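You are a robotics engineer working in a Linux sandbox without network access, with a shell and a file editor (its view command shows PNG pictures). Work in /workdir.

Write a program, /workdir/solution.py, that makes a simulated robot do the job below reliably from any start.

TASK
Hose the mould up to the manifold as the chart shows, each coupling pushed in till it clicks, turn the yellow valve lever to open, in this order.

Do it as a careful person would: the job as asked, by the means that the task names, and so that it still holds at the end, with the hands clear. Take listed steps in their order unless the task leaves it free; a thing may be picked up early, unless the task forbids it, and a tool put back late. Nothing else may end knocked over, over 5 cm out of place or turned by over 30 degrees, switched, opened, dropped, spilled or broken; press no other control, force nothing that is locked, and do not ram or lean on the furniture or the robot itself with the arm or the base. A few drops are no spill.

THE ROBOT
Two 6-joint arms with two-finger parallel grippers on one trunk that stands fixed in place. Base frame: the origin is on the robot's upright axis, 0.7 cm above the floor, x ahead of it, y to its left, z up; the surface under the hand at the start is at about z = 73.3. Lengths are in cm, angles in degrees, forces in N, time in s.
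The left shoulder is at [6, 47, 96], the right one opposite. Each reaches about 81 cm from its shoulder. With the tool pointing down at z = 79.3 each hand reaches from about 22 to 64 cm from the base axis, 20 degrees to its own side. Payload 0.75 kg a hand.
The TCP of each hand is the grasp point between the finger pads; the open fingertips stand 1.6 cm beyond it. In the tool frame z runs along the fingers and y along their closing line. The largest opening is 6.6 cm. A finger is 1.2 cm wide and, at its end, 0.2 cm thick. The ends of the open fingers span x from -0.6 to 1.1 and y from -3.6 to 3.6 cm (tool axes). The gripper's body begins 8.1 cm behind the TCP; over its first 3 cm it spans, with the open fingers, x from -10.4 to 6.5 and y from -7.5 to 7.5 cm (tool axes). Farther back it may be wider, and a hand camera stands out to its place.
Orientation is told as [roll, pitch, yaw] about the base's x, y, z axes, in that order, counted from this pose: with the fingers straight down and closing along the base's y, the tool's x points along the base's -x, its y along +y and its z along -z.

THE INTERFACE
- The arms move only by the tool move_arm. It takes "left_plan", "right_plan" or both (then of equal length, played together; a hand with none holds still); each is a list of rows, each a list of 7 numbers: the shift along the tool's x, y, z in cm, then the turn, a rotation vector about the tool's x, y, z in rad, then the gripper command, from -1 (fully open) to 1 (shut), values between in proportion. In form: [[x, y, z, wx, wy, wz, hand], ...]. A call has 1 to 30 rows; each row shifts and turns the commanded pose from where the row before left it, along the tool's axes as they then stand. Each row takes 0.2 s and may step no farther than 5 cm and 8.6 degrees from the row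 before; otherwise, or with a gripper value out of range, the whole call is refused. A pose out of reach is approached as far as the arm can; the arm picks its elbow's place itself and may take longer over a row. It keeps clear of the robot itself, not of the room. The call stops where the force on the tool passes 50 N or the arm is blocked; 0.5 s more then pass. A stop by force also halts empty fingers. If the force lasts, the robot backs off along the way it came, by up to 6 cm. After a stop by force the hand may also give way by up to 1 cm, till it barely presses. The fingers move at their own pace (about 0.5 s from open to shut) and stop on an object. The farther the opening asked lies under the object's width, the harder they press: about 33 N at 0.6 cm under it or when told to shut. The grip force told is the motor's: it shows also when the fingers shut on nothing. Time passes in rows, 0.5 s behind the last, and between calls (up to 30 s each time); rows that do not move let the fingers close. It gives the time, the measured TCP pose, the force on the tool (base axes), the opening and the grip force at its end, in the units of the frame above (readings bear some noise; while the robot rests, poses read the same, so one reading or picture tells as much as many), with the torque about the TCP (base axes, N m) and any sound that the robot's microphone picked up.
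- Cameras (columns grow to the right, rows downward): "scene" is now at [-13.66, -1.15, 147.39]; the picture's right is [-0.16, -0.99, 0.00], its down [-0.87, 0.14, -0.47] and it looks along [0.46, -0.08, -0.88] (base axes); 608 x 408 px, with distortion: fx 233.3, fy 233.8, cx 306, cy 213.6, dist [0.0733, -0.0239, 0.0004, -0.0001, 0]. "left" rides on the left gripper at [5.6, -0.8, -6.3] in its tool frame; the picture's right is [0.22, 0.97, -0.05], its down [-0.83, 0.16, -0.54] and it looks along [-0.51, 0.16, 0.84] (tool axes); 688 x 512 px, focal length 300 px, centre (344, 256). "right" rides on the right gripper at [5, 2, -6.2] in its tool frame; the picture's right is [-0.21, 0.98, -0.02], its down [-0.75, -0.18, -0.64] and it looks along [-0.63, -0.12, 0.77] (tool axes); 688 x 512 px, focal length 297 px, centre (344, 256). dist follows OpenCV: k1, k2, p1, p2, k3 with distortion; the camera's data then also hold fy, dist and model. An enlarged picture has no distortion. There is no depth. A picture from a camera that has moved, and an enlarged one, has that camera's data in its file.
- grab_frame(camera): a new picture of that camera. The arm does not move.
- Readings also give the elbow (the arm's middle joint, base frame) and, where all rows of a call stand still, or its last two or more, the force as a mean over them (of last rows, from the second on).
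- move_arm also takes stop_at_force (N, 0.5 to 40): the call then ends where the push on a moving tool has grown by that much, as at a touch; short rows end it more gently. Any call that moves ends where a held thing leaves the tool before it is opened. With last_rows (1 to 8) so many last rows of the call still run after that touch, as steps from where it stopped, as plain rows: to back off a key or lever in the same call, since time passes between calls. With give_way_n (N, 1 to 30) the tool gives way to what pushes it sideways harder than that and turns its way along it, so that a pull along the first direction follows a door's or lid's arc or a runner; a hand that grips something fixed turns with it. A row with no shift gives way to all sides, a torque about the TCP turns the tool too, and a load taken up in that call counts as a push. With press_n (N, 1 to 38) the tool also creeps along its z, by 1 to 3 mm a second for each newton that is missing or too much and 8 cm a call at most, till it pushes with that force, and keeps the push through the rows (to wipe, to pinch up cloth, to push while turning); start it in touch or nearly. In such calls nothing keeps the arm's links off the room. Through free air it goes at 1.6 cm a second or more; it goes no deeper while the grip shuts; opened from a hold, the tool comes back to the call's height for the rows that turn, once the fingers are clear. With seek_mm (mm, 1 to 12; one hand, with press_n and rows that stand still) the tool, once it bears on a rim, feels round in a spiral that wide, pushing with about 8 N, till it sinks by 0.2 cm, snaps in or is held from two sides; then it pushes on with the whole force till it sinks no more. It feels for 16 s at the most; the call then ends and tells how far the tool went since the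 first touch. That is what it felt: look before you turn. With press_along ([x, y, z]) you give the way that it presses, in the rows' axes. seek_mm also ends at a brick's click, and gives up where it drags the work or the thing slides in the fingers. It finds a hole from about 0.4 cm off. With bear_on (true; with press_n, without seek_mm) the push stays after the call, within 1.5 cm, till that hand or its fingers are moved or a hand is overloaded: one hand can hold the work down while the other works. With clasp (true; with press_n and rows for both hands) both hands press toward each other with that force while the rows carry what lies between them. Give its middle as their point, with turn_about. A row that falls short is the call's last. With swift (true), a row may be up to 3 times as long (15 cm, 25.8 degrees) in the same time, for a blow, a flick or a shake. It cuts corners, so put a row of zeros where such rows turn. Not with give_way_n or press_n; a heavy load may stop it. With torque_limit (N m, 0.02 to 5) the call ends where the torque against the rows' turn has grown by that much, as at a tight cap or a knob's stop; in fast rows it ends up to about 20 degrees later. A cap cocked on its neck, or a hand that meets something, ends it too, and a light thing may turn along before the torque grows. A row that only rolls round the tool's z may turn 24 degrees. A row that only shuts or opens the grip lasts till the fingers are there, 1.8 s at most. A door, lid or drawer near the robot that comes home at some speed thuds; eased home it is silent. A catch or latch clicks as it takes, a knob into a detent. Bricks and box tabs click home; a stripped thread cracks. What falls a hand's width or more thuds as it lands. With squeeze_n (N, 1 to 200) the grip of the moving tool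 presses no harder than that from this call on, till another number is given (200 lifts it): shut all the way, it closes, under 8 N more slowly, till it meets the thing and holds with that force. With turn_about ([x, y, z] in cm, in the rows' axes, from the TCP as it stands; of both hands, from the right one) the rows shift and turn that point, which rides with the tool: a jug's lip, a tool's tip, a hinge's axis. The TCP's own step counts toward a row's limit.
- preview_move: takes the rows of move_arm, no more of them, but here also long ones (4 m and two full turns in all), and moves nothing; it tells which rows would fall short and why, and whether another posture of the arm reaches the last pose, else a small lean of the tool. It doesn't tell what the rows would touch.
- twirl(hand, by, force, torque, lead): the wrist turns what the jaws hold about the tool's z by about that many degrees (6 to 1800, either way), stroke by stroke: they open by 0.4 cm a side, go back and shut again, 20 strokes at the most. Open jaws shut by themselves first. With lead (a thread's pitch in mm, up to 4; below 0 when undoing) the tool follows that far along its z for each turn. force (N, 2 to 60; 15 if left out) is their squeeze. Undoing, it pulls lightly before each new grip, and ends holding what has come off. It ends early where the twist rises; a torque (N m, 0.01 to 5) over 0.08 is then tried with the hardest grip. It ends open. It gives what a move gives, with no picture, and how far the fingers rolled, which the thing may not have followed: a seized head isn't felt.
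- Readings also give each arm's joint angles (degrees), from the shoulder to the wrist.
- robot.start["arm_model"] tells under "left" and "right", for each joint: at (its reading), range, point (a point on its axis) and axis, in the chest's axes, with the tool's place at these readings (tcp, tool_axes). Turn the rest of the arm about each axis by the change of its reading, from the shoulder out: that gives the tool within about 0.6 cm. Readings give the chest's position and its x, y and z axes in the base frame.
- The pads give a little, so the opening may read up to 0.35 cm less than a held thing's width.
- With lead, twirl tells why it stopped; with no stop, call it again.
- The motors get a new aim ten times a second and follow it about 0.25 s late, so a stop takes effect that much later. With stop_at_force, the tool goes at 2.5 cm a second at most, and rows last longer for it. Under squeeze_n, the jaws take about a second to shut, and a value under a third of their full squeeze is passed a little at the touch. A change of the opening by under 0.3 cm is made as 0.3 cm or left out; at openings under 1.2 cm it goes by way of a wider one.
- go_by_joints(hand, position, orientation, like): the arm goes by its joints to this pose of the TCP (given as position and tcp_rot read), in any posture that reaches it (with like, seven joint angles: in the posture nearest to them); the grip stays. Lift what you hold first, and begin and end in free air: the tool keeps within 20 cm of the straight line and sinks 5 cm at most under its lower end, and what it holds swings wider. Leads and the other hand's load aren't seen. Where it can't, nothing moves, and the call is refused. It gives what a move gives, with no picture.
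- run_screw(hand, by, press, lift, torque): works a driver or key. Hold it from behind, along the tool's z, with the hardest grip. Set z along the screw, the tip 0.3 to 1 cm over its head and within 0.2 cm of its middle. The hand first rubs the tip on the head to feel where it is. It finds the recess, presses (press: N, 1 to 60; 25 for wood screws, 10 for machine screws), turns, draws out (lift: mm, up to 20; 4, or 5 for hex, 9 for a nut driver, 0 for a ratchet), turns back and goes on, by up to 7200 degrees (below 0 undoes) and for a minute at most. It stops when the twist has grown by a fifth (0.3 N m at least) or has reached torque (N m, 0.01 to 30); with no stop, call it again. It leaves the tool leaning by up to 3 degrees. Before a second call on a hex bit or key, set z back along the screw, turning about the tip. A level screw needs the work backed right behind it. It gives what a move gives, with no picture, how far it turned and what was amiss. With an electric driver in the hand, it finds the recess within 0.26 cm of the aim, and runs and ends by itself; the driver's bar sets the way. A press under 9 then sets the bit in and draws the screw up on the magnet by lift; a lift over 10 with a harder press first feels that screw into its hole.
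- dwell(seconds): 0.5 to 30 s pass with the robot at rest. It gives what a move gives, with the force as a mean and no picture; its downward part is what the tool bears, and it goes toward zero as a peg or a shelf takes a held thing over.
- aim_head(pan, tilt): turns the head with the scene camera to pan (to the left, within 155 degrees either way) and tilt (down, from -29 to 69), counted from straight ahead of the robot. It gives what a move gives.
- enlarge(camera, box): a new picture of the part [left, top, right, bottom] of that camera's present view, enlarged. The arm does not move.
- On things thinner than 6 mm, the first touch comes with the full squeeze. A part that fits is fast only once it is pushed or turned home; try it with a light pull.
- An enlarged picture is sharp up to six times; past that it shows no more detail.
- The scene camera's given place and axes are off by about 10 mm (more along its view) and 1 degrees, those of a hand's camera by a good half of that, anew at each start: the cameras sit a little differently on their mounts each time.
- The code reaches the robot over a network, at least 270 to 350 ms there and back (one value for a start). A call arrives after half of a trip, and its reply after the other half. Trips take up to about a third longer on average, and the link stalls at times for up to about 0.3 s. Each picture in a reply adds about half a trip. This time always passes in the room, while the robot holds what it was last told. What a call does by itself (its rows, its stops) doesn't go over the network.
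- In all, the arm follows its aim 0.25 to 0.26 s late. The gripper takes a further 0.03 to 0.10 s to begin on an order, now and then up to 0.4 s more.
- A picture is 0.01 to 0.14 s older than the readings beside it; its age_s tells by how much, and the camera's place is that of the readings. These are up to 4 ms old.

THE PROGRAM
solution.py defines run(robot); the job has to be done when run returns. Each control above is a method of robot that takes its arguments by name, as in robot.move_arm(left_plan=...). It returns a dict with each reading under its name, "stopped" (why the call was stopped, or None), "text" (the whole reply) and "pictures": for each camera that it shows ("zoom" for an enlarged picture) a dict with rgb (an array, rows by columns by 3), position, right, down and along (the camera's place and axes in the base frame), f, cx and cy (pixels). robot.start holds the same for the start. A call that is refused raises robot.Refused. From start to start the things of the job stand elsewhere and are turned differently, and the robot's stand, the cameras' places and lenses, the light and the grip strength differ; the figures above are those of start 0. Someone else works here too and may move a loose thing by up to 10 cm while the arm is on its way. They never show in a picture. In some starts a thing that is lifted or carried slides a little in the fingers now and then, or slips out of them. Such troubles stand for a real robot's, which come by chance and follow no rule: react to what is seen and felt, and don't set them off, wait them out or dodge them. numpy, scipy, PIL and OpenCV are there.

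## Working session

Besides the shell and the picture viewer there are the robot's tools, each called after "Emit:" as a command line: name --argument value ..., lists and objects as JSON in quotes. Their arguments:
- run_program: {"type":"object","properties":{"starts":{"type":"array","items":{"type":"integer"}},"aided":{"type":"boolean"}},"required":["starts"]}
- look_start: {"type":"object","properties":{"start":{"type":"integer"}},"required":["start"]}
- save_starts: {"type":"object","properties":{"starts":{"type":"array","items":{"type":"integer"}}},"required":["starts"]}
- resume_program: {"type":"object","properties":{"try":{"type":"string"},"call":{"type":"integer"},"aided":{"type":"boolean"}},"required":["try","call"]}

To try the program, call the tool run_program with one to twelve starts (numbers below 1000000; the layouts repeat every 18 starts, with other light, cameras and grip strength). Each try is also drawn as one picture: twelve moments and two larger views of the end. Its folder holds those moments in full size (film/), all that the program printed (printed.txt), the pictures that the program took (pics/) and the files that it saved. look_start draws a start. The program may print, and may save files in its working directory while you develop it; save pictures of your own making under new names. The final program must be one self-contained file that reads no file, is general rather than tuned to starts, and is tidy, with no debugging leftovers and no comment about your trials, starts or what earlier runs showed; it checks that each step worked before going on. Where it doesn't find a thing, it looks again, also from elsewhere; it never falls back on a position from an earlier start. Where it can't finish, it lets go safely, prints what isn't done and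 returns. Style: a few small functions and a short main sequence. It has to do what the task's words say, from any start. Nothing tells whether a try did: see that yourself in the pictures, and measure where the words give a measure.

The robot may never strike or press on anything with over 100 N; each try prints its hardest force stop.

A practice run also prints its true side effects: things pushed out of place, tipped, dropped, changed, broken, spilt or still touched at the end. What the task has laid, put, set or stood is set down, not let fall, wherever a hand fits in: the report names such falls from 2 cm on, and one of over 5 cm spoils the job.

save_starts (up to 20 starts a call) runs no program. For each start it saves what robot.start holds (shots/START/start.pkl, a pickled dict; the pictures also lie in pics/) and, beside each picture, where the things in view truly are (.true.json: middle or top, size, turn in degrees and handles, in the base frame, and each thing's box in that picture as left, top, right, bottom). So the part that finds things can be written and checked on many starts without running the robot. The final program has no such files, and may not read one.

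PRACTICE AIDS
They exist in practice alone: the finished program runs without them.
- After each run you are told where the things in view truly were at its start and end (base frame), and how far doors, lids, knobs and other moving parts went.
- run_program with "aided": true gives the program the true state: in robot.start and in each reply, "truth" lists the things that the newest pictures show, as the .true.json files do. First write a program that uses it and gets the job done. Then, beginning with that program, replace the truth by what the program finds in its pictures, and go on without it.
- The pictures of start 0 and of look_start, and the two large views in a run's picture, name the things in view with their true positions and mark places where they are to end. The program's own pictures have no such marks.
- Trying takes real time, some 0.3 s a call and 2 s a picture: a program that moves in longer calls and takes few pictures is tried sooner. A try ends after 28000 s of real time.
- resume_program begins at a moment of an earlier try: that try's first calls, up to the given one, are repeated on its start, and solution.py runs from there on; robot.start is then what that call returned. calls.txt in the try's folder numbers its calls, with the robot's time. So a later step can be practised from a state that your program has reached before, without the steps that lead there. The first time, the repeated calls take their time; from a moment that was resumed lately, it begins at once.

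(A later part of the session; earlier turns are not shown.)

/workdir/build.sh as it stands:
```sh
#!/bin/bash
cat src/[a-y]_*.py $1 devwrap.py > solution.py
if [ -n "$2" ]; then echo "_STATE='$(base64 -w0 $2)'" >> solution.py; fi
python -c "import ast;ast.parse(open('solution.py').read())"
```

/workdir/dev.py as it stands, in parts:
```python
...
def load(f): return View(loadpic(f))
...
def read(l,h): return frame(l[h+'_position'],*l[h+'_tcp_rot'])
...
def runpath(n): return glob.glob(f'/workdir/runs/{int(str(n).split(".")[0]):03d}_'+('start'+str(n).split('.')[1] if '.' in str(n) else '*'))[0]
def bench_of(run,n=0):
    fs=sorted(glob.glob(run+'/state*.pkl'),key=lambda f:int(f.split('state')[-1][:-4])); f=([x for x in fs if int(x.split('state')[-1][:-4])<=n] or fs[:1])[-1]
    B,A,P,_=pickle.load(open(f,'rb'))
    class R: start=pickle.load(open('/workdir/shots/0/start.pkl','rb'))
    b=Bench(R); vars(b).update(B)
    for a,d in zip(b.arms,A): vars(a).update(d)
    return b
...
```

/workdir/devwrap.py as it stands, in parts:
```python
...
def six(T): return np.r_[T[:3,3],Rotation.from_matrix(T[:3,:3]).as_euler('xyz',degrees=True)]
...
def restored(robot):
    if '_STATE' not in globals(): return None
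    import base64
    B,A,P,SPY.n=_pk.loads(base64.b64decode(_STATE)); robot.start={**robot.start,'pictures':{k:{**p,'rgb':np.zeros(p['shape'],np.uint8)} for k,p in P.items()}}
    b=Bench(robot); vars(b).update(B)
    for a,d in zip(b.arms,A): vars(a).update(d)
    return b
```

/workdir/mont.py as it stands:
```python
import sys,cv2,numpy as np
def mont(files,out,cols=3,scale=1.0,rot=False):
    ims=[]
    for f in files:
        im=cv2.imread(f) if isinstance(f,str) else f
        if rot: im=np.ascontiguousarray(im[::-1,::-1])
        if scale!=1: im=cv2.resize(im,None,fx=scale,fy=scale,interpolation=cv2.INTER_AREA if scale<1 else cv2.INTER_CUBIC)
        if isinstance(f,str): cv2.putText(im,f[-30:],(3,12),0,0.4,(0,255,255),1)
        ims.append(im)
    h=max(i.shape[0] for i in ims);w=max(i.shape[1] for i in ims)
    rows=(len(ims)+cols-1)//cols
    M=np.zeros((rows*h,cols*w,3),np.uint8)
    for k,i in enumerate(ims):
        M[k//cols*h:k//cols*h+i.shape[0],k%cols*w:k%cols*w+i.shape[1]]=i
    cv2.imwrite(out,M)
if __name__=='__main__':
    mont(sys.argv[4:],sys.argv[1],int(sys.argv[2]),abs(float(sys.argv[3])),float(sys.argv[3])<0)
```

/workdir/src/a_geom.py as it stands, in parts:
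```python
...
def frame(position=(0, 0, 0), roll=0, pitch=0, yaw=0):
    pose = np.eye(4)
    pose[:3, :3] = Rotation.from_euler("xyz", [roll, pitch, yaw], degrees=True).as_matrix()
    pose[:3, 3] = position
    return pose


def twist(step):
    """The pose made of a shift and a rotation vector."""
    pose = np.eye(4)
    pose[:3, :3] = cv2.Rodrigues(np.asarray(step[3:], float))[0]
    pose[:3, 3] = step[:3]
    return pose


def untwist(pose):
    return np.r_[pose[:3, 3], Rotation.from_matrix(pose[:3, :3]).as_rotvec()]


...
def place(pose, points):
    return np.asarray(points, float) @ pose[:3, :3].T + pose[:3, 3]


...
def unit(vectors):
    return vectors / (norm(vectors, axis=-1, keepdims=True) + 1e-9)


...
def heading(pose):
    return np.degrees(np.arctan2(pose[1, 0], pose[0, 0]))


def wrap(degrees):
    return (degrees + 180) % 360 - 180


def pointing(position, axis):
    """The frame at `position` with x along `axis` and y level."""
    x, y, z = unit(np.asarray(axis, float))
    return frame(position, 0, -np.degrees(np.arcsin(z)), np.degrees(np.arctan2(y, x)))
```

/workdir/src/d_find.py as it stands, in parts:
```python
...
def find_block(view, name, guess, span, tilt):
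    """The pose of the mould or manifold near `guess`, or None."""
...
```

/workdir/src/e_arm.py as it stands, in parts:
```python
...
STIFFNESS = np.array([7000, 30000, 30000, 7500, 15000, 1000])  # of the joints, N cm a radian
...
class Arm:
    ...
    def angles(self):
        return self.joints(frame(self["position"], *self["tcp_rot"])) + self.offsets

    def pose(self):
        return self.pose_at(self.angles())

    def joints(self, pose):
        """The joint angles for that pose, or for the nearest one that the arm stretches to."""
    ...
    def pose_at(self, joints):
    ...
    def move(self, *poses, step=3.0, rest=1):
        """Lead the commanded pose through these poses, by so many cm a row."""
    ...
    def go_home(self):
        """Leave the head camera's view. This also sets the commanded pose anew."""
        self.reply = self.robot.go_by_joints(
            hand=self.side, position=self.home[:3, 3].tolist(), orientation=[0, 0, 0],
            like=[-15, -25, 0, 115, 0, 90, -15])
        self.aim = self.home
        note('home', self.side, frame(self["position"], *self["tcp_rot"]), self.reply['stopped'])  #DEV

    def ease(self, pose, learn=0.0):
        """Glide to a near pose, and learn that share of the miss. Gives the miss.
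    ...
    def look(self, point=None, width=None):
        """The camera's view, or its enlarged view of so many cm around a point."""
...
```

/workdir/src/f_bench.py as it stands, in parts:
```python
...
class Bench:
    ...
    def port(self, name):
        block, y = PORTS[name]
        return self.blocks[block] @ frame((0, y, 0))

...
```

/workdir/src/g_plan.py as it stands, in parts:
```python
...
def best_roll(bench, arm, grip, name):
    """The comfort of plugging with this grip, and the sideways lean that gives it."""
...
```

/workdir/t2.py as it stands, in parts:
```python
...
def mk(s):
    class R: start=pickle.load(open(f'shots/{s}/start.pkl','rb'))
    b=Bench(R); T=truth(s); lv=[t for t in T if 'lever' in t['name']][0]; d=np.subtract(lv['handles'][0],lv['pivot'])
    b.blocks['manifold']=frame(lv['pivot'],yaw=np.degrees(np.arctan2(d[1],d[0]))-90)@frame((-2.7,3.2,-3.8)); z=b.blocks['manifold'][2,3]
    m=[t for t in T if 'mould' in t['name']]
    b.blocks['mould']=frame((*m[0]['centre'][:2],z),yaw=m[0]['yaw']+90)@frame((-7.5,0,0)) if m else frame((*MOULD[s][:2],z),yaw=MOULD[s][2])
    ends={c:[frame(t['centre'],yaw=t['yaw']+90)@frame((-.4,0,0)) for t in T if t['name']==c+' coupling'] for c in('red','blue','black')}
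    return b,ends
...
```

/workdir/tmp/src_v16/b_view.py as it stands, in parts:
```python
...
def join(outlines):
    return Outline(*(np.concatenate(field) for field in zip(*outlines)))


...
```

Emit:
resume_program --try "016_start11" --call 46

```text
start 11: the program ran to its end; ended at 111 s after 17 calls; force stops 0; side effects: none; picture: runs/025_start11/film.png
truly, at the start (base frame, cm): black hose middle [30.3, 22.7, 73.9]; black coupling middle [39.9, 18.4, 74.2], turned -143.0 degrees; black coupling middle [35.8, 12.9, 74.2], turned -126.0 degrees; red hose middle [29.0, 0.3, 73.8]; red coupling middle [40.1, 3.8, 74.2], turned -132.0 degrees; red coupling middle [39.3, -9.5, 74.2], turned -86.0 degrees; blue hose middle [30.1, -21.9, 73.9]; blue coupling middle [40.3, -22.3, 74.2], turned -141.0 degrees; blue coupling middle [36.8, -34.4, 74.2], turned -130.0 degrees; yellow valve lever middle [54.2, 12.1, 83.3], turned to 0.0 degrees (shut 0.0, open 90.0); steel mould middle [59.5, -13.5, 78.6], turned -47.0 degrees
truly, at the end (base frame, cm): black hose middle [30.3, 22.7, 73.9]; black coupling middle [39.9, 18.4, 74.2], turned -143.0 degrees; black coupling middle [35.8, 12.9, 74.2], turned -126.0 degrees; red hose middle [29.0, 0.3, 73.8]; red coupling middle [40.1, 3.8, 74.2], turned -132.0 degrees; red coupling middle [39.3, -9.5, 74.2], turned -86.0 degrees; blue hose middle [30.1, -21.9, 73.9]; blue coupling middle [40.3, -22.3, 74.2], turned -141.0 degrees; blue coupling middle [36.8, -34.4, 74.2], turned -130.0 degrees; yellow valve lever middle [54.2, 12.1, 83.3], turned to 0.0 degrees (shut 0.0, open 90.0)
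truly, parts that move: yellow valve lever turns from 0 (shut) to 90 (open) degrees: 0 at the start, 0 to 0 on the way, 0 at the end
[-0.08 -0.04 -0.11  0.    0.01  0.  ]
22 15 [ 2.46 11.76  3.36] -21.5 [ 9. -1. -4.] 10 [-0.35 -0.97 -0.1 ]
22 21 [ 2.63 11.77  3.41] -22.0 [18.  0. -2.] 18 [-1.14 -1.03 -1.72]
22 27 [ 2.65 11.75  3.42] -22.1 [29.  0. -3.] 29 [-1.03 -2.07 -1.81]
22 33 [ 2.65 11.75  3.42] -22.1 [34.  0. -2.] 34 [-1.21 -2.56 -2.24]
23 38 [ 2.69 11.69  3.32] -22.5 [25.  1. -2.] 25 [-1.82 -2.13 -3.51]
24 44 [ 2.69 11.65  3.06] -23.1 [32.  0. -2.] 32 [-2.4  -2.34 -4.25]
25 49 [ 2.69 11.66  2.77] -23.8 [29.  0. -1.] 29 [-2.99 -2.52 -4.73]
26 55 [ 2.71 11.56  2.51] -24.5 [23.  1. -0.] 23 [-3.61 -2.69 -5.35]
27 61 [ 2.72 11.59  2.52] -25.2 [13.  0. -4.] 14 [-3.92 -2.84 -6.3 ]
28 67 [ 2.7  11.62  2.27] -25.8 [10.  0. -0.] 10 [-4.46 -3.09 -6.99]
29 73 [ 2.75 11.83  1.87] -27.2 [16.  1. 11.] 20 [-5.06 -3.9  -6.26]
stopped in row 3 (right hand): the arm was blocked (hand on something outside); the commanded pose is now the measured one
seen [ 0.11 -0.17 -0.15 -0.1  -0.11  0.09]
```

```bash
cd /workdir && cat > t14.py <<'E'
from dev import *
import re
np.set_printoptions(precision=1)
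def torques(a,r):
    P=read(r,a.side); q=a.joints(P); F=-np.array(r[a.side+'_wrist_force']); T=-np.array(r[a.side+'_torque']); out=[]
    for d in 1e-5*np.eye(6):
        N=a.pose_at(q+d); out.append(((N-P)[:3,3]@F/100+Rotation.from_matrix(N[:3,:3]@P[:3,:3].T).as_rotvec()@T)*1e5)
    return np.array(out),T
for k in sys.argv[1:]:
    run=runpath(k); b=bench_of(runpath('16.11'),46); aim={a.side:a.home for a in b.arms}; print(b.arms[0].links)
    for l in pickle.load(open(run+'/log.pkl','rb')):
        r=l[3]
        if l[0]=='go_by_joints': aim[l[2]['hand']]=frame(l[2]['position'],*l[2]['orientation'])
        if l[0]!='move_arm': continue
        for a in b.arms:
            rows=l[2].get(a.side+'_plan')
            if not rows: continue
            for row in rows: aim[a.side]=aim[a.side]@twist(np.array(row[:6])*np.tile([-1,1,-1],2))
            P=read(r,a.side); dj=np.degrees(a.joints(aim[a.side])-a.joints(P))
            if not r['stopped']: print(r['n'],a.side[0],'q',np.degrees(a.joints(P))[[1,2,4]],'dj',dj,'tau',*torques(a,r),r[a.side+'_wrist_force'])
        if r['stopped']: aim={a.side:read(r,a.side) for a in b.arms}
E
python t14.py 25 24
```

```text
[30.6 30.  20. ]
47 r q [40.4 82.2 35.1] dj [ 0.  -0.3 -0.1 -0.1 -0.  -0. ] tau [ 0.2  2.4  1.9 -0.1  0.4 -0.1] [ 0.1 -0.3  0.1] [1.6, 1.1, 4.8]
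48 r q [43.7 79.4 35.1] dj [ 0.  -0.2 -1.2 -0.1  0.4  0. ] tau [-0.2 -0.5 -3.9 -0.  -2.1 -0. ] [-0.2  0.2  0. ] [-10.3, -9.0, 1.7]
49 r q [47.1 71.8 38.8] dj [ 0.1 -0.4 -1.  -0.2 -0.1  0.2] tau [-0.3  0.7 -2.  -0.1 -1.6 -0.1] [ 0.1 -0.2  0. ] [-7.1, -5.8, 3.5]
50 r q [47.1 71.8 38.3] dj [ 0.1 -1.1 -1.  -0.1 -1.7  0.2] tau [ 0.1 -0.7 -4.9 -0.  -3.  -0.1] [-0.1  0.   0.1] [-13.0, -12.2, 2.4]
51 r q [47.1 71.8 38.2] dj [ 0.  -1.  -2.1  0.1 -1.8  0.1] tau [ 0.2 -2.3 -8.8 -0.1 -5.4 -0.1] [ 0.1 -0.4  0.1] [-20.8, -19.6, 2.7]
52 r q [47.1 71.8 38.2] dj [ 0.1 -1.2 -2.6  0.  -2.2 -0.1] tau [  0.1  -3.9 -11.2   0.1  -6.8  -0. ] [ 0.5 -0.5 -0. ] [-24.6, -22.9, 1.5]
53 r q [47.1 72.2 37.4] dj [ 0.1 -1.8 -2.1 -0.  -3.5  0.1] tau [ 0.6 -2.4 -8.1 -0.  -5.2 -0.2] [ 0.4 -0.8  0.1] [-17.4, -17.3, 2.5]
54 r q [47.  73.  36.1] dj [ 0.2 -2.4 -2.3  0.  -4.2  0.2] tau [  0.4  -3.7 -10.8  -0.1  -6.4  -0.2] [ 0.4 -0.7  0.1] [-23.2, -22.1, 1.8]
55 r q [47.  73.9 34.5] dj [ 0.2 -3.  -2.5 -0.  -4.7  0.3] tau [  0.2  -4.3 -10.5   0.2  -6.2   0. ] [ 0.7 -0.8 -0. ] [-20.9, -19.9, 0.7]
56 r q [47.  74.7 33. ] dj [ 0.2 -3.6 -2.7  0.2 -5.3 -0.2] tau [  0.4  -5.2 -10.    0.2  -6.5   0. ] [ 1.6 -1.7 -0. ] [-16.3, -16.0, 0.2]
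57 r q [46.8 75.4 31.8] dj [ 0.2 -3.9 -2.8  0.1 -6.3  0.2] tau [-0.  -3.1 -6.9  0.  -5.9 -0. ] [ 2.6 -3.  -0.1] [-9.6, -9.0, 4.5]
58 r q [46.8 76.2 30.4] dj [ 0.1 -4.5 -3.1  0.7 -7.  -0.6] tau [ 0.1 -6.2 -8.4 -0.  -6.8 -0.1] [ 3.3 -3.8 -0. ] [-7.5, -7.3, 0.4]
59 r q [46.8 77.6 27.5] dj [ 0.  -5.1 -3.9 -0.1 -6.3 -0.1] tau [  0.5 -12.5 -13.4  -0.   -7.9  -0.2] [ 2.6 -3.1 -0. ] [-11.2, -11.5, -11.1]
61 r q [29.3 80.7 45.5] dj [ 0.  -1.  -0.7  0.3  0.4 -0.5] tau [ 0.2 -3.7 -2.3  0.  -0.2 -0. ] [-0.3  0.2  0. ] [0.7, 0.2, -7.9]
[30.6 30.  20. ]
47 r q [43.7 84.7 36.4] dj [-0.  -0.4  0.1 -0.2 -0.3  0.2] tau [-0.2  2.3  1.9  0.   0.4  0.1] [ 0.3 -0.2 -0.1] [1.5, 1.6, 4.6]
48 r q [46.9 81.7 36.6] dj [ 0.1 -0.2 -1.  -0.4  0.2  0.5] tau [-0.3 -0.5 -3.9  0.1 -2.1  0.1] [-0.1  0.3 -0.1] [-10.3, -8.2, 2.8]
49 r q [50.2 74.3 39.8] dj [ 0.2 -0.1 -1.4 -0.3  0.4  0.4] tau [-0.4  0.1 -3.8 -0.1 -2.3 -0.1] [-0.3  0.2  0.1] [-11.9, -9.2, 4.2]
50 r q [50.2 74.1 40. ] dj [ 0.6 -1.3 -0.8  0.2 -0.9  0.3] tau [ 0.5 -3.1 -4.5  0.3 -2.2  0.1] [ 0.1 -0.1 -0.1] [-7.0, -7.5, -2.3]
51 r q [50.2 74.2 39.9] dj [ 0.6 -2.1 -1.8  0.1 -1.5  0.4] tau [ 0.6 -4.1 -5.7  0.  -2.6 -0. ] [-0.2 -0.2 -0. ] [-8.7, -8.9, -3.8]
52 r q [50.2 74.2 39.9] dj [ 0.6 -2.8 -2.7  0.1 -2.2  0.4] tau [  0.8  -8.9 -11.4   0.2  -4.8  -0.1] [-0.3  0.2  0.1] [-17.5, -16.9, -9.7]
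53 r q [50.2 74.2 39.9] dj [ 0.6 -3.2 -3.4  0.1 -2.9  0.4] tau [  0.6 -12.8 -17.2   0.3  -7.4  -0. ] [-0.5  0.5  0.1] [-28.6, -25.7, -13.2]
54 r q [49.8 75.5 37.4] dj [ 0.8 -3.8 -2.6  0.2 -3.9  0.3] tau [ 1.  -6.2 -9.1  0.1 -3.9 -0.1] [-0.6  0.3  0. ] [-15.6, -15.7, -5.9]
55 r q [49.7 75.5 37.5] dj [ 0.7 -4.2 -3.9  0.2 -4.4  0.4] tau [  0.9  -9.4 -13.2   0.3  -6.   -0. ] [-0.1  0.   0. ] [-21.3, -20.4, -8.6]
56 r q [49.7 75.5 37.5] dj [ 0.7 -4.6 -4.6  0.2 -5.   0.4] tau [  1.5 -12.6 -19.6   0.5  -9.3  -0.1] [-0.1 -0.1  0. ] [-33.3, -32.1, -9.2]
58 r q [23.7 88.7 42.9] dj [-0.  -0.6 -1.   0.5  0.6 -0.7] tau [ 0.5 -3.2 -1.8  0.1  0.  -0. ] [-0.3  0.2  0. ] [1.9, 0.4, -7.4]
```

```bash
cd /workdir && python - <<'E'
import pickle
for l in pickle.load(open('/workdir/runs/025_start11/log.pkl','rb')):
    if l[3]['n'] in(52,53,57): print(l[2], '\n',l[3]['text'][:1500],'\n', [k for k in l[3] if not k.startswith(('left','right'))])
E
sed -n 50,58p runs/025_start11/calls.txt | cut -c1-200
```

```text
{'right_plan': [[-0.3226707811321745, 0.011823940321164628, -0.15582411243197214, -0.0001880910095503959, -0.00976276520305494, -0.00013851892168051182, 1.0], [-0.3241782801115818, 0.011808151736396155, -0.15266434723334044, -0.0001887539354434435, -0.009762761911252261, -0.0001377658207541278, 1.0], [-0.0, 0.0, -0.0, -0.0, 0.0, -0.0, 1.0]]} 
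 time: 93.9
left_position: [27.15, 52.02, 107.66]
left_tcp_rot: [0.0, 0.4, 0.2]
left_wrist_force: [6.5, 0.2, 3.2]
left_torque: [0.12, -0.2, 0.04]
left_opening: 6.61
left_grasp_force: 0.0
left_joint angles: [-13.3, -26.4, 0.0, 112.3, -0.1, 94.6, -13.2]
left_elbow: [-1.8, 45.2, 125.48]
right_position: [47.43, -8.66, 83.95]
right_tcp_rot: [2.0, -22.9, 40.5]
right_wrist_force: [-24.6, -22.9, 1.5]
right_torque: [-0.45, 0.54, 0.0]
right_opening: 0.0
right_grasp_force: 19.6
right_joint angles: [42.3, 35.8, 0.0, 83.0, 2.1, 38.3, -0.1]
right_elbow: [22.59, -31.89, 116.79]
right joints allow a turn about the tool's z of: [170.0, -170.0]
chest position: [-0.03, -0.05, 96.0]
chest axes: [[1.0, 0.0, 0.0004], [0.0, 1.0, 0.0004], [-0.0004, -0.0004, 1.0]]
head pan, tilt: [-4.0, 51.9] 
 ['stopped', 'text', 'time', 'chest position', 'chest axes', 'head pan, tilt', 'n']
{'right_plan': [[-0.23649577163304514, 0.00016060699460496153, -0.13410069633983568, 2.7464852993913523e-05, -0.01611000806054479, 2.6821005425242503e-05, 1.0], [-0.23862534874815822, 0.00016334817280494462, -0.13027351563955847, 2.882275657818371e-05, -0.016110009271188143, 2.6319959280753366e-05, 1.0], [-0.0, 0.0, -0.0, -0.0, 0.0, -0.0, 1.0]]} 
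 time: 95.3
left_position: [27.15, 52.02, 107.66]
left_tcp_rot: [0.0, 0.4, 0.2]
left_wrist_force: [6.4, 2.0, 4.2]
left_torque: [0.09, -0.17, 0.03]
left_opening: 6.61
left_grasp_force: 0.1
left_joint angles: [-13.3, -26.4, 0.0, 112.3, -0.1, 94.6, -13.2]
left_elbow: [-1.8, 45.2, 125.48]
right_position: [47.5, -8.69, 83.84]
right_tcp_rot: [2.0, -23.3, 40.5]
right_wrist_force: [-17.4, -17.3, 2.5]
right_torque: [-0.44, 0.79, -0.06]
right_opening: 0.0
right_grasp_force: 19.7
right_joint angles: [42.3, 35.8, 0.0, 83.4, 2.1, 37.5, -0.1]
right_elbow: [22.59, -31.89, 116.79]
right joints allow a turn about the tool's z of: [170.0, -170.0]
chest position: [-0.05, -0.04, 96.01]
chest axes: [[1.0, 0.0, 0.0007], [0.0, 1.0, 0.0006], [-0.0007, -0.0006, 1.0]]
head pan, tilt: [-4.0, 51.9] 
 ['stopped', 'text', 'time', 'chest position', 'chest axes', 'head pan, tilt', 'n']
{'right_plan': [[-0.3425141510265206, 0.0029901773722684766, -0.1544876130576256, -2.724092230042323e-05, -0.01834943858407747, -1.1169694599200109e-05, 1.0], [-0.3452911246945405, 0.0029904585291973262, -0.14817693437015578, -2.6132675965665884e-05, -0.018349438801497087, -1.0626361116704446e-05, 1.0], [-0.0, 0.0, -0.0, -0.0, 0.0, -0.0, 1.0]]} 
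 time: 101.0
left_position: [27.15, 52.02, 107.66]
left_tcp_rot: [0.0, 0.4, 0.2]
left_wrist_force: [6.1, 0.4, 2.2]
left_torque: [0.08, -0.2, 0.04]
left_opening: 6.61
left_grasp_force: 0.0
left_joint angles: [-13.3, -26.4, 0.0, 112.3, -0.1, 94.6, -13.2]
left_elbow: [-1.8, 45.2, 125.48]
right_position: [47.59, -8.82, 83.02]
right_tcp_rot: [1.8, -26.0, 40.5]
right_wrist_force: [-9.6, -9.0, 4.5]
right_torque: [-2.62, 2.98, 0.11]
right_opening: 0.0
right_grasp_force: 19.3
right_joint angles: [42.2, 35.6, 0.0, 86.6, 2.1, 31.8, -0.3]
right_elbow: [22.51, -31.99, 116.9]
right joints allow a turn about the tool's z of: [170.0, -170.0]
chest position: [-0.08, -0.06, 96.01]
chest axes: [[1.0, 0.0, 0.001], [0.0, 1.0, 0.0008], [-0.001, -0.0008, 1.0]]
head pan, tilt: [-4.0, 51.9] 
 ['stopped', 'text', 'time', 'chest position', 'chest axes', 'head pan, tilt', 'n']
50 91.1 s move_arm
51 92.5 s move_arm
52 93.9 s move_arm
53 95.3 s move_arm
54 96.8 s move_arm
55 98.2 s move_arm
56 99.6 s move_arm
57 101.0 s move_arm
58 102.4 s move_arm
```

```bash
cd /workdir && cat > m4.py <<'E'

ATTEMPTS=6
def run(robot):
    bench=restored(robot); L,R=bench.arms; M=bench.blocks['mould']; Q=M[:3,:3]; a=R
    NAIL=(0.05,0,-1.4); Y,Z=9.8,-1
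    at=lambda p,t: M@frame(p,pitch=-t)@frame(np.negative(NAIL))
    t=28; a.jaws=0; a.move(at((-4,Y,14),t),at((-4,Y,Z+1),t)); a.lead=np.zeros(6); a.ease(at((-2.3,Y,Z),t),learn=1); a.ease(at((-.3,Y,Z),t)); a.lead*=0
    q=a.angles()
    for d in [(-1,-2,-1.5),(-1.2,-2.6,-2.2),0,(-1.2,-2.6,-3.2),(-1.2,-2.6,-4.2),0,(-1.2,-2.6,-5.2),(-1.2,-2.6,-6.2),0,(-1.2,-2.6,-2.2),(-2.2,-2.6,-2.2),(-3.2,-2.6,-2.2),0,(-1,-2,-1.5)]:
        if d==0: a.move(rest=10)
        else: a.move(a.pose_at(q+np.radians([0,d[0],d[1],0,d[2],0])),step=.6)
    a.move(at((-4,Y,Z+1),25),step=1);a.move(at((-4,Y,15),25),step=1.5); a.go_home()
E
./build.sh m4.py runs/016_start11/state46.pkl
```

```text
(no output)
```

Emit:
resume_program --try "016_start11" --call 46

```text
start 11: the program ran to its end; ended at 123 s after 20 calls; force stops 0; side effects: none; picture: runs/026_start11/film.png
truly, at the start (base frame, cm): black hose middle [30.3, 22.7, 73.9]; black coupling middle [39.9, 18.4, 74.2], turned -143.0 degrees; black coupling middle [35.8, 12.9, 74.2], turned -126.0 degrees; red hose middle [29.0, 0.3, 73.8]; red coupling middle [40.1, 3.8, 74.2], turned -132.0 degrees; red coupling middle [39.3, -9.5, 74.2], turned -86.0 degrees; blue hose middle [30.1, -21.9, 73.9]; blue coupling middle [40.3, -22.3, 74.2], turned -141.0 degrees; blue coupling middle [36.8, -34.4, 74.2], turned -130.0 degrees; yellow valve lever middle [54.2, 12.1, 83.3], turned to 0.0 degrees (shut 0.0, open 90.0); steel mould middle [59.5, -13.5, 78.6], turned -47.0 degrees
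truly, at the end (base frame, cm): black hose middle [30.3, 22.7, 73.9]; black coupling middle [39.9, 18.4, 74.2], turned -143.0 degrees; black coupling middle [35.8, 12.9, 74.2], turned -126.0 degrees; red hose middle [29.0, 0.3, 73.8]; red coupling middle [40.1, 3.8, 74.2], turned -132.0 degrees; red coupling middle [39.3, -9.5, 74.2], turned -86.0 degrees; blue hose middle [30.1, -21.9, 73.9]; blue coupling middle [40.3, -22.3, 74.2], turned -141.0 degrees; blue coupling middle [36.8, -34.4, 74.2], turned -130.0 degrees; yellow valve lever middle [54.2, 12.1, 83.3], turned to 0.0 degrees (shut 0.0, open 90.0)
truly, parts that move: yellow valve lever turns from 0 (shut) to 90 (open) degrees: 0 at the start, 0 to 0 on the way, 0 at the end
```

```bash
cd /workdir && python t14.py 26
```

```text
[30.6 30.  20. ]
47 r q [39.6 97.3 14.7] dj [ 0.1 -0.2 -0.3 -0.5  0.3  0.8] tau [0.1 2.4 2.  0.1 0.5 0.1] [ 0.2 -0.2 -0.1] [1.8, 1.2, 4.8]
48 r q [43.  93.8 15.6] dj [ 0.2 -0.1 -1.1 -0.3  0.1  0.3] tau [ 0.1 -0.1 -3.4  0.  -1.4 -0. ] [-0.2  0.2  0.1] [-8.9, -7.6, 3.2]
49 r q [45.8 87.  18.6] dj [ 0.1 -0.2 -0.9 -0.  -0.3 -0.1] tau [-0.2  0.4 -2.9 -0.  -1.4 -0.1] [-0.2  0.2  0.1] [-9.2, -7.2, 3.8]
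50 r q [45.9 86.9 18.5] dj [ 0.2 -1.1 -1.9 -0.5 -1.3  0.7] tau [-0.2 -2.2 -7.4  0.2 -3.7  0.1] [ 0.3 -0.2 -0.1] [-16.4, -13.7, 3.0]
51 r q [45.9 86.8 18.6] dj [ 0.4 -1.3 -2.4 -1.  -2.1  1.3] tau [ -0.1  -3.8 -10.8   0.2  -5.2   0.1] [ 0.2 -0.1 -0. ] [-23.1, -19.3, 2.7]
52 r q [45.9 86.8 18.6] dj [ 0.4 -1.3 -2.4 -1.  -2.1  1.3] tau [  0.2  -3.4 -10.8   0.3  -5.2   0.1] [ 0.2 -0.1 -0.1] [-23.6, -20.5, 3.6]
53 r q [45.9 86.8 18.4] dj [ 0.5 -1.3 -2.4  0.4 -3.  -0.5] tau [  1.3  -3.  -11.    0.2  -5.7  -0.1] [ 0.5 -0.7  0.1] [-22.8, -22.2, 5.8]
54 r q [46.1 87.  18. ] dj [ 0.6 -1.5 -2.5 -0.  -3.6  0.5] tau [  0.3  -2.1 -10.8   0.2  -5.7   0. ] [ 0.5 -0.6 -0. ] [-25.0, -21.6, 7.9]
55 r q [46.1 87.  18. ] dj [ 0.6 -1.5 -2.5 -0.  -3.6  0.5] tau [  0.5  -3.  -11.1   0.3  -5.8   0.1] [ 0.5 -0.6 -0.1] [-23.9, -21.4, 6.0]
56 r q [46.3 87.2 17.5] dj [ 0.6 -1.6 -2.7 -0.  -4.   0.4] tau [  0.7  -3.8 -13.6   0.2  -7.   -0.1] [ 0.5 -0.8  0. ] [-29.1, -25.9, 6.8]
57 r q [46.3 87.8 16. ] dj [ 0.6 -1.7 -3.4 -0.2 -3.6  0.5] tau [  0.2  -4.  -13.1   0.2  -6.7   0. ] [ 0.6 -0.7 -0.1] [-28.0, -24.0, 6.1]
58 r q [46.3 87.8 16. ] dj [ 0.6 -1.7 -3.4 -0.2 -3.5  0.5] tau [  0.7  -3.5 -12.9   0.2  -6.6   0. ] [ 0.6 -0.7 -0. ] [-27.6, -24.8, 7.1]
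59 r q [46.3 87.2 17.5] dj [ 0.5 -1.7 -2.7 -0.1 -1.1  0.3] tau [  0.8  -5.7 -11.    0.1  -4.9  -0.1] [-0.  -0.1  0.1] [-19.9, -18.4, -2.0]
60 r q [46.3 86.7 18.4] dj [ 0.6 -2.7 -2.3 -0.2 -1.9  0.2] tau [  0.4  -7.6 -11.2   0.2  -4.8  -0. ] [-0. -0.  0.] [-17.8, -15.9, -6.7]
61 r q [46.2 86.8 18.5] dj [ 0.6 -3.6 -2.3 -0.  -2.  -0. ] tau [ -0.1  -9.2 -10.    0.1  -4.    0. ] [ 0.1 -0.  -0. ] [-12.6, -10.2, -12.0]
62 r q [46.2 86.8 18.5] dj [ 0.6 -3.6 -2.3 -0.  -2.  -0. ] tau [  0.9  -9.5 -10.    0.3  -4.    0. ] [ 0.1 -0.  -0. ] [-11.0, -11.5, -12.7]
63 r q [46.2 86.7 18.6] dj [ 0.4 -1.4 -1.7  0.8 -1.4 -0.7] tau [ 0.9 -3.1 -6.9  0.  -3.4 -0.1] [ 0.2 -0.4  0.1] [-12.3, -12.4, 0.6]
64 r q [42.  94.1 20. ] dj [-0.2 -2.   0.3 -0.  -0.1 -0. ] tau [ 0.4 -1.4  2.4 -0.1  1.7 -0.1] [-0.3  0.2  0.1] [8.2, 6.2, -7.2]
65 r q [26.5 86.4 43.7] dj [ 0.1 -1.6 -1.3 -0.2  0.5  0.2] tau [ 0.4 -3.4 -2.3  0.  -0.2 -0.1] [-0.3  0.2  0.1] [0.7, -0.4, -7.5]
```

```bash
cd /workdir && cat > m4.py <<'E'

ATTEMPTS=6
def run(robot):
    bench=restored(robot); L,R=bench.arms; M=bench.blocks['mould']; Q=M[:3,:3]; a=R
    def tr():
        v=bench.look(M[:3,3],45); p=find_block(v,'mould',M@frame((1,0,0),yaw=-5),3,1); print('seen',p is not None and six(inv(M)@p))
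    NAIL=(0.05,0,-1.4); Y,Z=10,0
    at=lambda p,t: M@frame(p,pitch=-t)@frame(np.negative(NAIL))
    t=16; a.jaws=0; a.move(at((-4,Y,14),t),at((-4,Y,Z+1),t)); a.lead=np.zeros(6); a.ease(at((-2.3,Y,Z),t),learn=1); a.ease(at((-.3,Y,Z),t)); a.lead*=0
    S=np.array([-1,1,-1])
    for i in range(7):
        way=a.pose()[:3,:3].T@Q@unit(np.array((1,.15,.2)))*S
        rows=[[0,0,0,0,-.012*(i>0),0,1]]*(6 if i else 15)
        a.reply=robot.move_arm(right_plan=rows,press_n=36,press_along=way.tolist(),turn_about=(NAIL*S).tolist())
        got=-Q.T@a['wrist_force']; print(a.reply['time'],place(inv(M)@a.pose(),NAIL),round(six(inv(M)@a.pose())[4],1),got.round(),Q.T@a['torque'],a['joint angles'][1::2],a.reply['stopped'],{k:v for k,v in a.reply.items() if 'press' in k})
        if i==1: print([l for l in a.reply['text'].split('\n') if not l.startswith(('left_','right_','chest','head'))])
        if a.reply['stopped']: break
    robot.move_arm(right_plan=[[*(a.pose()[:3,:3].T@Q@(-1,0,.3)*S),0,0,0,1]]*10+[[*(a.pose()[:3,:3].T@(0,0,2)*S),0,0,0,1]]*6); a.go_home()
    tr()
E
./build.sh m4.py runs/016_start11/state46.pkl
```

```text
(no output)
```

Emit:
resume_program --try "016_start11" --call 46

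```text
start 11: the program ran to its end; ended at 98 s after 7 calls; force stops 1, the hardest at 50 N; side effects: none; picture: runs/027_start11/film.png
truly, at the start (base frame, cm): black hose middle [30.3, 22.7, 73.9]; black coupling middle [39.9, 18.4, 74.2], turned -143.0 degrees; black coupling middle [35.8, 12.9, 74.2], turned -126.0 degrees; red hose middle [29.0, 0.3, 73.8]; red coupling middle [40.1, 3.8, 74.2], turned -132.0 degrees; red coupling middle [39.3, -9.5, 74.2], turned -86.0 degrees; blue hose middle [30.1, -21.9, 73.9]; blue coupling middle [40.3, -22.3, 74.2], turned -141.0 degrees; blue coupling middle [36.8, -34.4, 74.2], turned -130.0 degrees; yellow valve lever middle [54.2, 12.1, 83.3], turned to 0.0 degrees (shut 0.0, open 90.0); steel mould middle [59.5, -13.5, 78.6], turned -47.0 degrees
truly, at the end (base frame, cm): black hose middle [30.3, 22.7, 73.9]; black coupling middle [39.9, 18.4, 74.2], turned -143.0 degrees; black coupling middle [35.8, 12.9, 74.2], turned -126.0 degrees; red hose middle [29.0, 0.3, 73.8]; red coupling middle [40.1, 3.8, 74.2], turned -132.0 degrees; red coupling middle [39.3, -9.5, 74.2], turned -86.0 degrees; blue hose middle [30.1, -21.9, 73.9]; blue coupling middle [40.3, -22.3, 74.2], turned -141.0 degrees; blue coupling middle [36.8, -34.4, 74.2], turned -130.0 degrees; yellow valve lever middle [54.2, 12.1, 83.3], turned to 0.0 degrees (shut 0.0, open 90.0)
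truly, parts that move: yellow valve lever turns from 0 (shut) to 90 (open) degrees: 0 at the start, 0 to 0 on the way, 0 at the end
91.1 [-0.37  9.68 -0.22] -12.2 [-0.  1. -2.] [-0.03  0.03  0.05] [39.3, 82.0, 45.7] stopped in row 5 (right hand): the force on the tool passed its limit at 50 N (the readings are from after the stop); the commanded pose is now the measured one {}
seen [ 0.13 -0.21 -0.19 -0.13 -0.09  0.08]
```

```bash
cd /workdir && cat > t15.py <<'E'
from dev import *
np.set_printoptions(precision=1)
b=bench_of(runpath('16.11'),46)
LOG={k:pickle.load(open(runpath(k)+'/log.pkl','rb')) for k in ('17','18','20','22','24','25','26')}
def jac(a,q):
    P=a.pose_at(q); return np.array([(a.pose_at(q+d)-P)[:3,3]*1e5 for d in 1e-5*np.eye(6)])
def sim(lim,alim,show=False):
  E=[]
  for k,log in LOG.items():
    aim={a.side:a.home.copy() for a in b.arms}
    for l in log:
        r=l[3]
        if l[0]=='go_by_joints': aim[l[2]['hand']]=frame(l[2]['position'],*l[2]['orientation'])
        if l[0]!='move_arm': continue
        for a in b.arms:
            rows=l[2].get(a.side+'_plan')
            if not rows: continue
            for row in rows: aim[a.side]=aim[a.side]@twist(np.array(row[:6])*np.tile([-1,1,-1],2))
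            A=aim[a.side]; P=read(r,a.side); dj=a.joints(A)-a.joints(P); off=(A-P)[:3,3]
            F=np.linalg.lstsq(jac(a,a.joints(P)),STIFFNESS*(dj+np.radians([0,.55,.55,0,0,0])),rcond=None)[0]
            if not r['stopped']:
                E.append(F+r[a.side+'_wrist_force'])
                if show and k in show: print(k,r['n'],round(norm(off),1),np.degrees(dj)[[0,1,2,4]],F,-np.array(r[a.side+'_wrist_force']))
            A[:3,3]=P[:3,3]+off*min(1,lim/norm(off))
            w=untwist(inv(P)@A)[3:]; A[:3,:3]=P[:3,:3]@cv2.Rodrigues(w*min(1,np.radians(alim)/norm(w)))[0]
        if r['stopped']: aim={a.side:read(r,a.side) for a in b.arms}
  return np.abs(E).mean()
for lim in(4,4.5,5,5.5,6,7,99): print(lim,[round(sim(lim,al),1) for al in(6,8,10,99)])
sim(5,99,('20','24','25','26'))
E
python t15.py
```

```text
4 [np.float64(6.4), np.float64(9.1), np.float64(10.3), np.float64(10.8)]
4.5 [np.float64(5.6), np.float64(7.6), np.float64(8.8), np.float64(9.3)]
5 [np.float64(5.2), np.float64(6.3), np.float64(7.5), np.float64(8.0)]
5.5 [np.float64(5.2), np.float64(5.5), np.float64(6.3), np.float64(6.9)]
6 [np.float64(5.3), np.float64(5.0), np.float64(5.5), np.float64(6.0)]
7 [np.float64(5.9), np.float64(4.6), np.float64(4.7), np.float64(4.8)]
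99 [np.float64(7.2), np.float64(4.9), np.float64(4.3), np.float64(3.9)]
20 48 0.5 [ 0.1 -0.4 -0.1 -0.3] [-2.5 -2.1 -1.4] [-1.2 -0.3 -4.6]
20 49 1.1 [ 0.2 -0.2 -0.9 -0.4] [ 7.2  6.7 -6.9] [ 8.2  7.  -4.7]
20 50 1.3 [ 0.1 -0.4 -1.  -0.2] [ 6.2  5.8 -4.1] [10.2  8.4 -4.3]
20 51 0.8 [-0.1 -0.4 -0.2 -0.3] [-2.7  2.6 -0.3] [ 2.  -2.2 -4.2]
20 52 1.3 [-0.1 -0.2 -1.2 -0.2] [ 12.6 -12.6  -6.4] [ 8.1 -6.2 -5.4]
20 53 2.5 [-0.3 -0.9 -1.5 -0.5] [ 11.6 -11.8  -0.6] [10.2 -7.8 -1.2]
20 54 2.9 [ 1.3 -0.7 -1.9 -1.1] [14.1 17.  -5.4] [13.  15.4 -6.3]
20 55 4.1 [ 2.5 -0.9 -1.8 -0.7] [ 19.3 -12.2  -1.8] [ 28.7 -16.7  -7.9]
20 56 4.5 [ 3.  -1.  -2.4 -1.7] [16.8 24.4 -4.5] [16.  23.5 -4.1]
20 57 5.7 [ 3.6 -1.2 -1.9 -1.5] [ 23.1 -12.4  -0.8] [ 30.3 -15.2  -4.7]
20 58 6.2 [ 4.5 -1.3 -2.9 -2.3] [19.9 32.1 -4.1] [17.  29.5 -4.1]
20 59 6.6 [ 4.3 -1.4 -1.3 -2.9] [18.5 -5.5  2.3] [ 34.6 -14.7  -3.6]
20 60 6.2 [ 4.5 -1.7 -1.5 -4.2] [ 8.5 22.7  1.9] [22.8 37.3 -4.1]
20 61 6.2 [ 3.8 -1.6  0.2 -5. ] [ 2.8 10.4  7.6] [ 30.5 -13.2  -3. ]
20 62 4.8 [ 3.3 -1.7  0.5 -5.6] [-5.8  6.7  7.4] [19.1 34.6 -6.1]
20 63 6.3 [ 3.7 -2.   1.4 -6.6] [-13.1  27.2  15.2] [ 36.7 -13.6   1. ]
20 64 5.2 [ 3.8 -1.8  0.4 -5.7] [-6.2  7.5  8.3] [19.2 36.7 -4.2]
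20 65 5.1 [ 2.4 -2.1  2.5 -7.6] [-28.5  41.5  19.8] [34.1 -9.9  3.2]
20 66 5.5 [ 4.  -1.9  0.5 -6.1] [-7.4  7.4  9.3] [23.1 39.6 -4.3]
20 68 0.1 [ 0.1  0.  -0.1  0.1] [-0.9 -0.5 -5.3] [-1.4  0.2 -0.9]
20 69 7.2 [ 4.6 -1.8 -1.9 -2.2] [20.4 -6.6  5.1] [ 29.5 -11.4   6. ]
20 70 1.9 [ 1.7 -0.2 -0.8 -0.4] [ 3.4  8.4 -5.8] [ 4.1  8.3 -2. ]
20 71 6.9 [ 4.1 -2.   0.4 -5.8] [-1.  14.9 11.5] [28.4 -8.   8.9]
20 72 1.2 [ 0.1 -0.7 -1.1  0.9] [0.2 0.4 3.9] [-0.7  0.7  7.6]
20 73 1.2 [ 0.1 -0.7 -1.1  0.8] [0.2 0.4 3.6] [-0.2  0.8  7.9]
20 75 3.8 [-4.5 -0.8  3.4 -4.4] [-34.   25.   -2.3] [-1.4  1.2  6.7]
24 47 0.3 [-0.  -0.4  0.1 -0.3] [-3.4 -3.3 -1.4] [-1.5 -1.6 -4.6]
24 48 1.0 [ 0.1 -0.2 -1.   0.2] [ 6.   5.1 -5.4] [10.3  8.2 -2.8]
24 49 1.1 [ 0.2 -0.1 -1.4  0.4] [ 8.5  7.7 -5.9] [11.9  9.2 -4.2]
24 50 2.2 [ 0.6 -1.3 -0.8 -0.9] [0.8 2.3 6.1] [7.  7.5 2.3]
24 51 3.9 [ 0.6 -2.1 -1.8 -1.5] [ 7.6  8.  11.2] [8.7 8.9 3.8]
24 52 5.5 [ 0.6 -2.8 -2.7 -2.2] [14.8 14.2 15.2] [17.5 16.9  9.7]
24 53 6.1 [ 0.5 -3.3 -2.4 -3.8] [14.8 14.  18.4] [28.6 25.7 13.2]
24 54 5.3 [ 0.6 -4.   0.7 -7. ] [-7.3 -4.9 27.8] [15.6 15.7  5.9]
24 55 6.6 [ 0.5 -4.5  0.1 -8.1] [-0.6  0.6 29.5] [21.3 20.4  8.6]
24 56 6.1 [  0.4  -5.1   2.7 -11.6] [-15.4 -12.4  35.8] [33.3 32.1  9.2]
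24 58 1.1 [-0.  -0.6 -1.   0.6] [1.1 1.3 1.6] [-1.9 -0.4  7.4]
25 47 0.4 [ 0.  -0.3 -0.1 -0. ] [-2.7 -2.6 -1.8] [-1.6 -1.1 -4.8]
25 48 1.0 [ 0.  -0.2 -1.2  0.4] [ 7.   6.5 -4.7] [10.3  9.  -1.7]
25 49 1.1 [ 0.1 -0.4 -1.  -0.1] [ 5.7  5.5 -3.1] [ 7.1  5.8 -3.5]
25 50 2.4 [ 0.1 -1.1 -1.  -1.7] [7.6 7.  2.1] [13.  12.2 -2.4]
25 51 3.2 [ 0.  -1.  -2.1 -1.8] [18.7 17.4 -1.1] [20.8 19.6 -2.7]
25 52 3.9 [ 0.1 -1.2 -2.6 -2.2] [23.9 22.3 -0.8] [24.6 22.9 -1.5]
25 53 4.5 [ 0.1 -1.8 -2.1 -3.5] [20.6 19.2  4.1] [17.4 17.3 -2.5]
25 54 5.5 [ 0.2 -2.4 -2.3 -4.2] [21.4 20.   8.5] [23.2 22.1 -1.8]
25 55 5.9 [ 0.2 -3.1 -1.4 -5.7] [12.6 11.7 15.6] [20.9 19.9 -0.7]
25 56 6.0 [ 0.2 -3.9  0.3 -8.1] [-0.9 -0.5 23.3] [16.3 16.  -0.2]
25 57 5.8 [  0.1  -4.2   2.  -10.8] [-10.1  -9.2  26. ] [ 9.6  9.  -4.5]
25 58 6.0 [  0.   -4.7   3.1 -13. ] [-18.5 -16.8  31.5] [ 7.5  7.3 -0.4]
25 59 6.1 [ -0.1  -5.2   4.  -14.1] [-29.2 -27.7  39.2] [11.2 11.5 11.1]
25 61 1.3 [ 0.  -1.  -0.7  0.4] [-3.8 -3.2  4.8] [-0.7 -0.2  7.9]
26 47 0.4 [ 0.1 -0.2 -0.3  0.3] [-0.8 -0.6 -3.1] [-1.8 -1.2 -4.8]
26 48 1.0 [ 0.2 -0.1 -1.1  0.1] [ 9.2  8.4 -8.9] [ 8.9  7.6 -3.2]
26 49 1.0 [ 0.1 -0.2 -0.9 -0.3] [ 7.3  6.5 -6.5] [ 9.2  7.2 -3.8]
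26 50 3.0 [ 0.2 -1.1 -1.9 -1.3] [14.6 12.7 -0.6] [16.4 13.7 -3. ]
26 51 3.9 [ 0.4 -1.3 -2.4 -2.1] [21.  18.5 -1.5] [23.1 19.3 -2.7]
26 52 3.9 [ 0.4 -1.3 -2.4 -2.1] [21.  18.5 -1.5] [23.6 20.5 -3.6]
26 53 4.2 [ 0.5 -1.3 -2.4 -3. ] [23.4 21.  -2.9] [22.8 22.2 -5.8]
26 54 4.7 [ 0.6 -1.5 -2.5 -3.6] [25.5 22.7 -2.2] [25.  21.6 -7.9]
26 55 4.7 [ 0.6 -1.5 -2.5 -3.6] [25.5 22.7 -2.2] [23.9 21.4 -6. ]
26 56 5.2 [ 0.6 -1.6 -2.7 -4. ] [28.3 24.9 -2.2] [29.1 25.9 -6.8]
26 57 5.4 [ 0.5 -1.7 -3.  -3.9] [30.9 27.  -2.9] [28.  24.  -6.1]
26 58 5.0 [ 0.5 -1.7 -2.2 -4.7] [24.4 21.4 -0.7] [27.6 24.8 -7.1]
26 59 3.6 [ 0.5 -1.7 -1.6 -2.3] [9.2 8.9 6.3] [19.9 18.4  2. ]
26 60 4.5 [ 0.5 -2.7 -1.1 -3.1] [-0.9  0.3 19.7] [17.8 15.9  6.7]
26 61 5.4 [ 0.5 -3.6 -1.1 -3.2] [-7.4 -5.1 31.2] [12.6 10.2 12. ]
26 62 5.0 [ 0.5 -3.5 -0.5 -3.8] [-10.2  -7.6  30.6] [11.  11.5 12.7]
26 63 2.2 [ 0.3 -1.2 -0.  -3.2] [-0.5  0.4  4.6] [12.3 12.4 -0.6]
26 64 0.9 [-0.3 -1.7  1.8 -1.9] [-25.2 -23.1  21.4] [-8.2 -6.2  7.2]
26 65 1.3 [-0.1 -2.1  1.  -1.3] [-20.6 -18.2  13.4] [-0.7  0.4  7.5]
```

```bash
cd /workdir && cat > t16.py <<'E'
from t2 import *
np.set_printoptions(precision=1)
for run in sorted(glob.glob('runs/01[5-6]*')+glob.glob('runs/021*')):
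    N=pickle.load(open(run+'/notes.pkl','rb')); out=[]; P=[]
    for n in N:
        if n[1]=='PLAN': plan=n; P=[]
        if n[1]=='push':
            P.append(n)
            if any(m[0]==n[0] and m[1]=='heard' for m in N):
                b=bench_of(run,n[0]); port=b.port(plan[3]); a=b.arms[plan[4]=='right']; off=wrap(heading(port)-heading(pointing(port[:3,3],port[:3,3]-a.shoulder)))
                out.append(f"{plan[3][0]}{plan[4][0]}({off:.0f}):{n[2]}/{-np.dot(P[-2][4],port[:3,0]) if len(P)>1 else 0:.0f}")
    print(run[5:],*out)
import dev
for s in(17,8):
  b,E=mk(s)
  for ru in(3,2,1):
    dev.RUN_UP=ru; o=[]
    for n in '1234':
      b.plugged={'1':{'2','3','FLOW','RETURN'},'2':set(),'3':{'2'},'4':{'1','2','3','FLOW','RETURN'}}[n]
      o.append(n+' '+'/'.join('%.2f,%d,%d'%max((*best_roll(b,a,frame((-.4,0,-.85),pitch=t),n),t) for t in range(-14,47,6)) for a in b.arms))
    print(s,ru,*o,sep=' | ')
E
python t16.py
```

```text
015_start0 Rl(44):21/24 Fl(48):15/21 1r(-14):21/16 2r(-9):27/35 4r(2):27/34
015_start13 1r(-11):27/27 2r(-4):21/23 3r(3):24/21
015_start2 2r(-38):21/21 3r(-32):21/28 4r(-27):18/26
015_start3 Rl(29):24/27 Fl(34):24/24 1r(-35):21/31 2r(-31):24/31 3r(-26):24/29 4r(-20):24/22
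016_start0 Rl(44):24/28 Fl(48):40/23 1r(-14):20/21 2r(-9):24/35 3r(-3):28/33 4r(2):28/33
016_start11 Rl(36):28/29 1r(4):24/31
016_start13
016_start2 Rl(42):20/23 Fr(-49):20/28 1r(-42):24/27 2r(-38):24/29 3r(-33):20/26 4r(-27):32/38
016_start4 Rr(-46):20/23 Fr(-42):16/28 1r(-24):20/17 2r(-18):20/25 4r(-5):24/27
016_start6 Rl(40):20/25 Fr(-51):20/27 1r(37):24/26 2r(42):20/24 3r(45):20/28
021_start1 2r(-36):24/21 3r(-31):24/27 Rl(39):20/24 Fl(43):28/-11 1r(-40):24/35 4r(-26):24/28
021_start12 2r(-58):12/9 3r(-54):16/15 Rl(36):16/10 Fr(-53):12/11 1r(-61):16/14 4r(-50):16/14
021_start4 2r(-18):28/26 3r(-11):24/27 Rr(-46):16/29 Fr(-42):20/28 1r(-24):20/25 4r(-5):28/27
021_start5 2r(1):24/34 3r(6):28/38 Rl(46):24/24 Fr(-51):28/2 1r(-4):20/25 4r(12):28/31
17 | 3 | 1 -0.03,18,10/-0.03,18,10 | 2 -0.03,24,10/0.55,24,22 | 3 0.03,-24,46/0.82,18,28 | 4 -0.03,-24,10/1.00,0,34
17 | 2 | 1 -0.03,24,10/0.24,30,16 | 2 -0.03,24,10/0.55,24,22 | 3 0.05,-24,46/0.82,18,28 | 4 -0.03,-24,10/1.00,0,34
17 | 1 | 1 -0.03,24,10/0.24,30,16 | 2 -0.03,24,10/0.55,24,22 | 3 0.05,-24,46/0.82,18,28 | 4 -0.03,-24,10/1.00,0,34
8 | 3 | 1 -0.03,18,4/-0.03,18,4 | 2 0.06,30,40/0.20,36,16 | 3 0.22,-6,46/0.50,24,10 | 4 0.22,18,46/0.78,18,10
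8 | 2 | 1 -0.03,18,4/-0.03,18,4 | 2 0.03,36,40/0.22,36,16 | 3 0.23,-6,46/0.52,24,10 | 4 0.23,-12,46/0.80,18,10
8 | 1 | 1 -0.03,18,4/-0.03,18,4 | 2 0.03,36,40/0.23,36,16 | 3 0.24,0,46/0.53,24,10 | 4 0.25,-12,46/0.81,18,10
```

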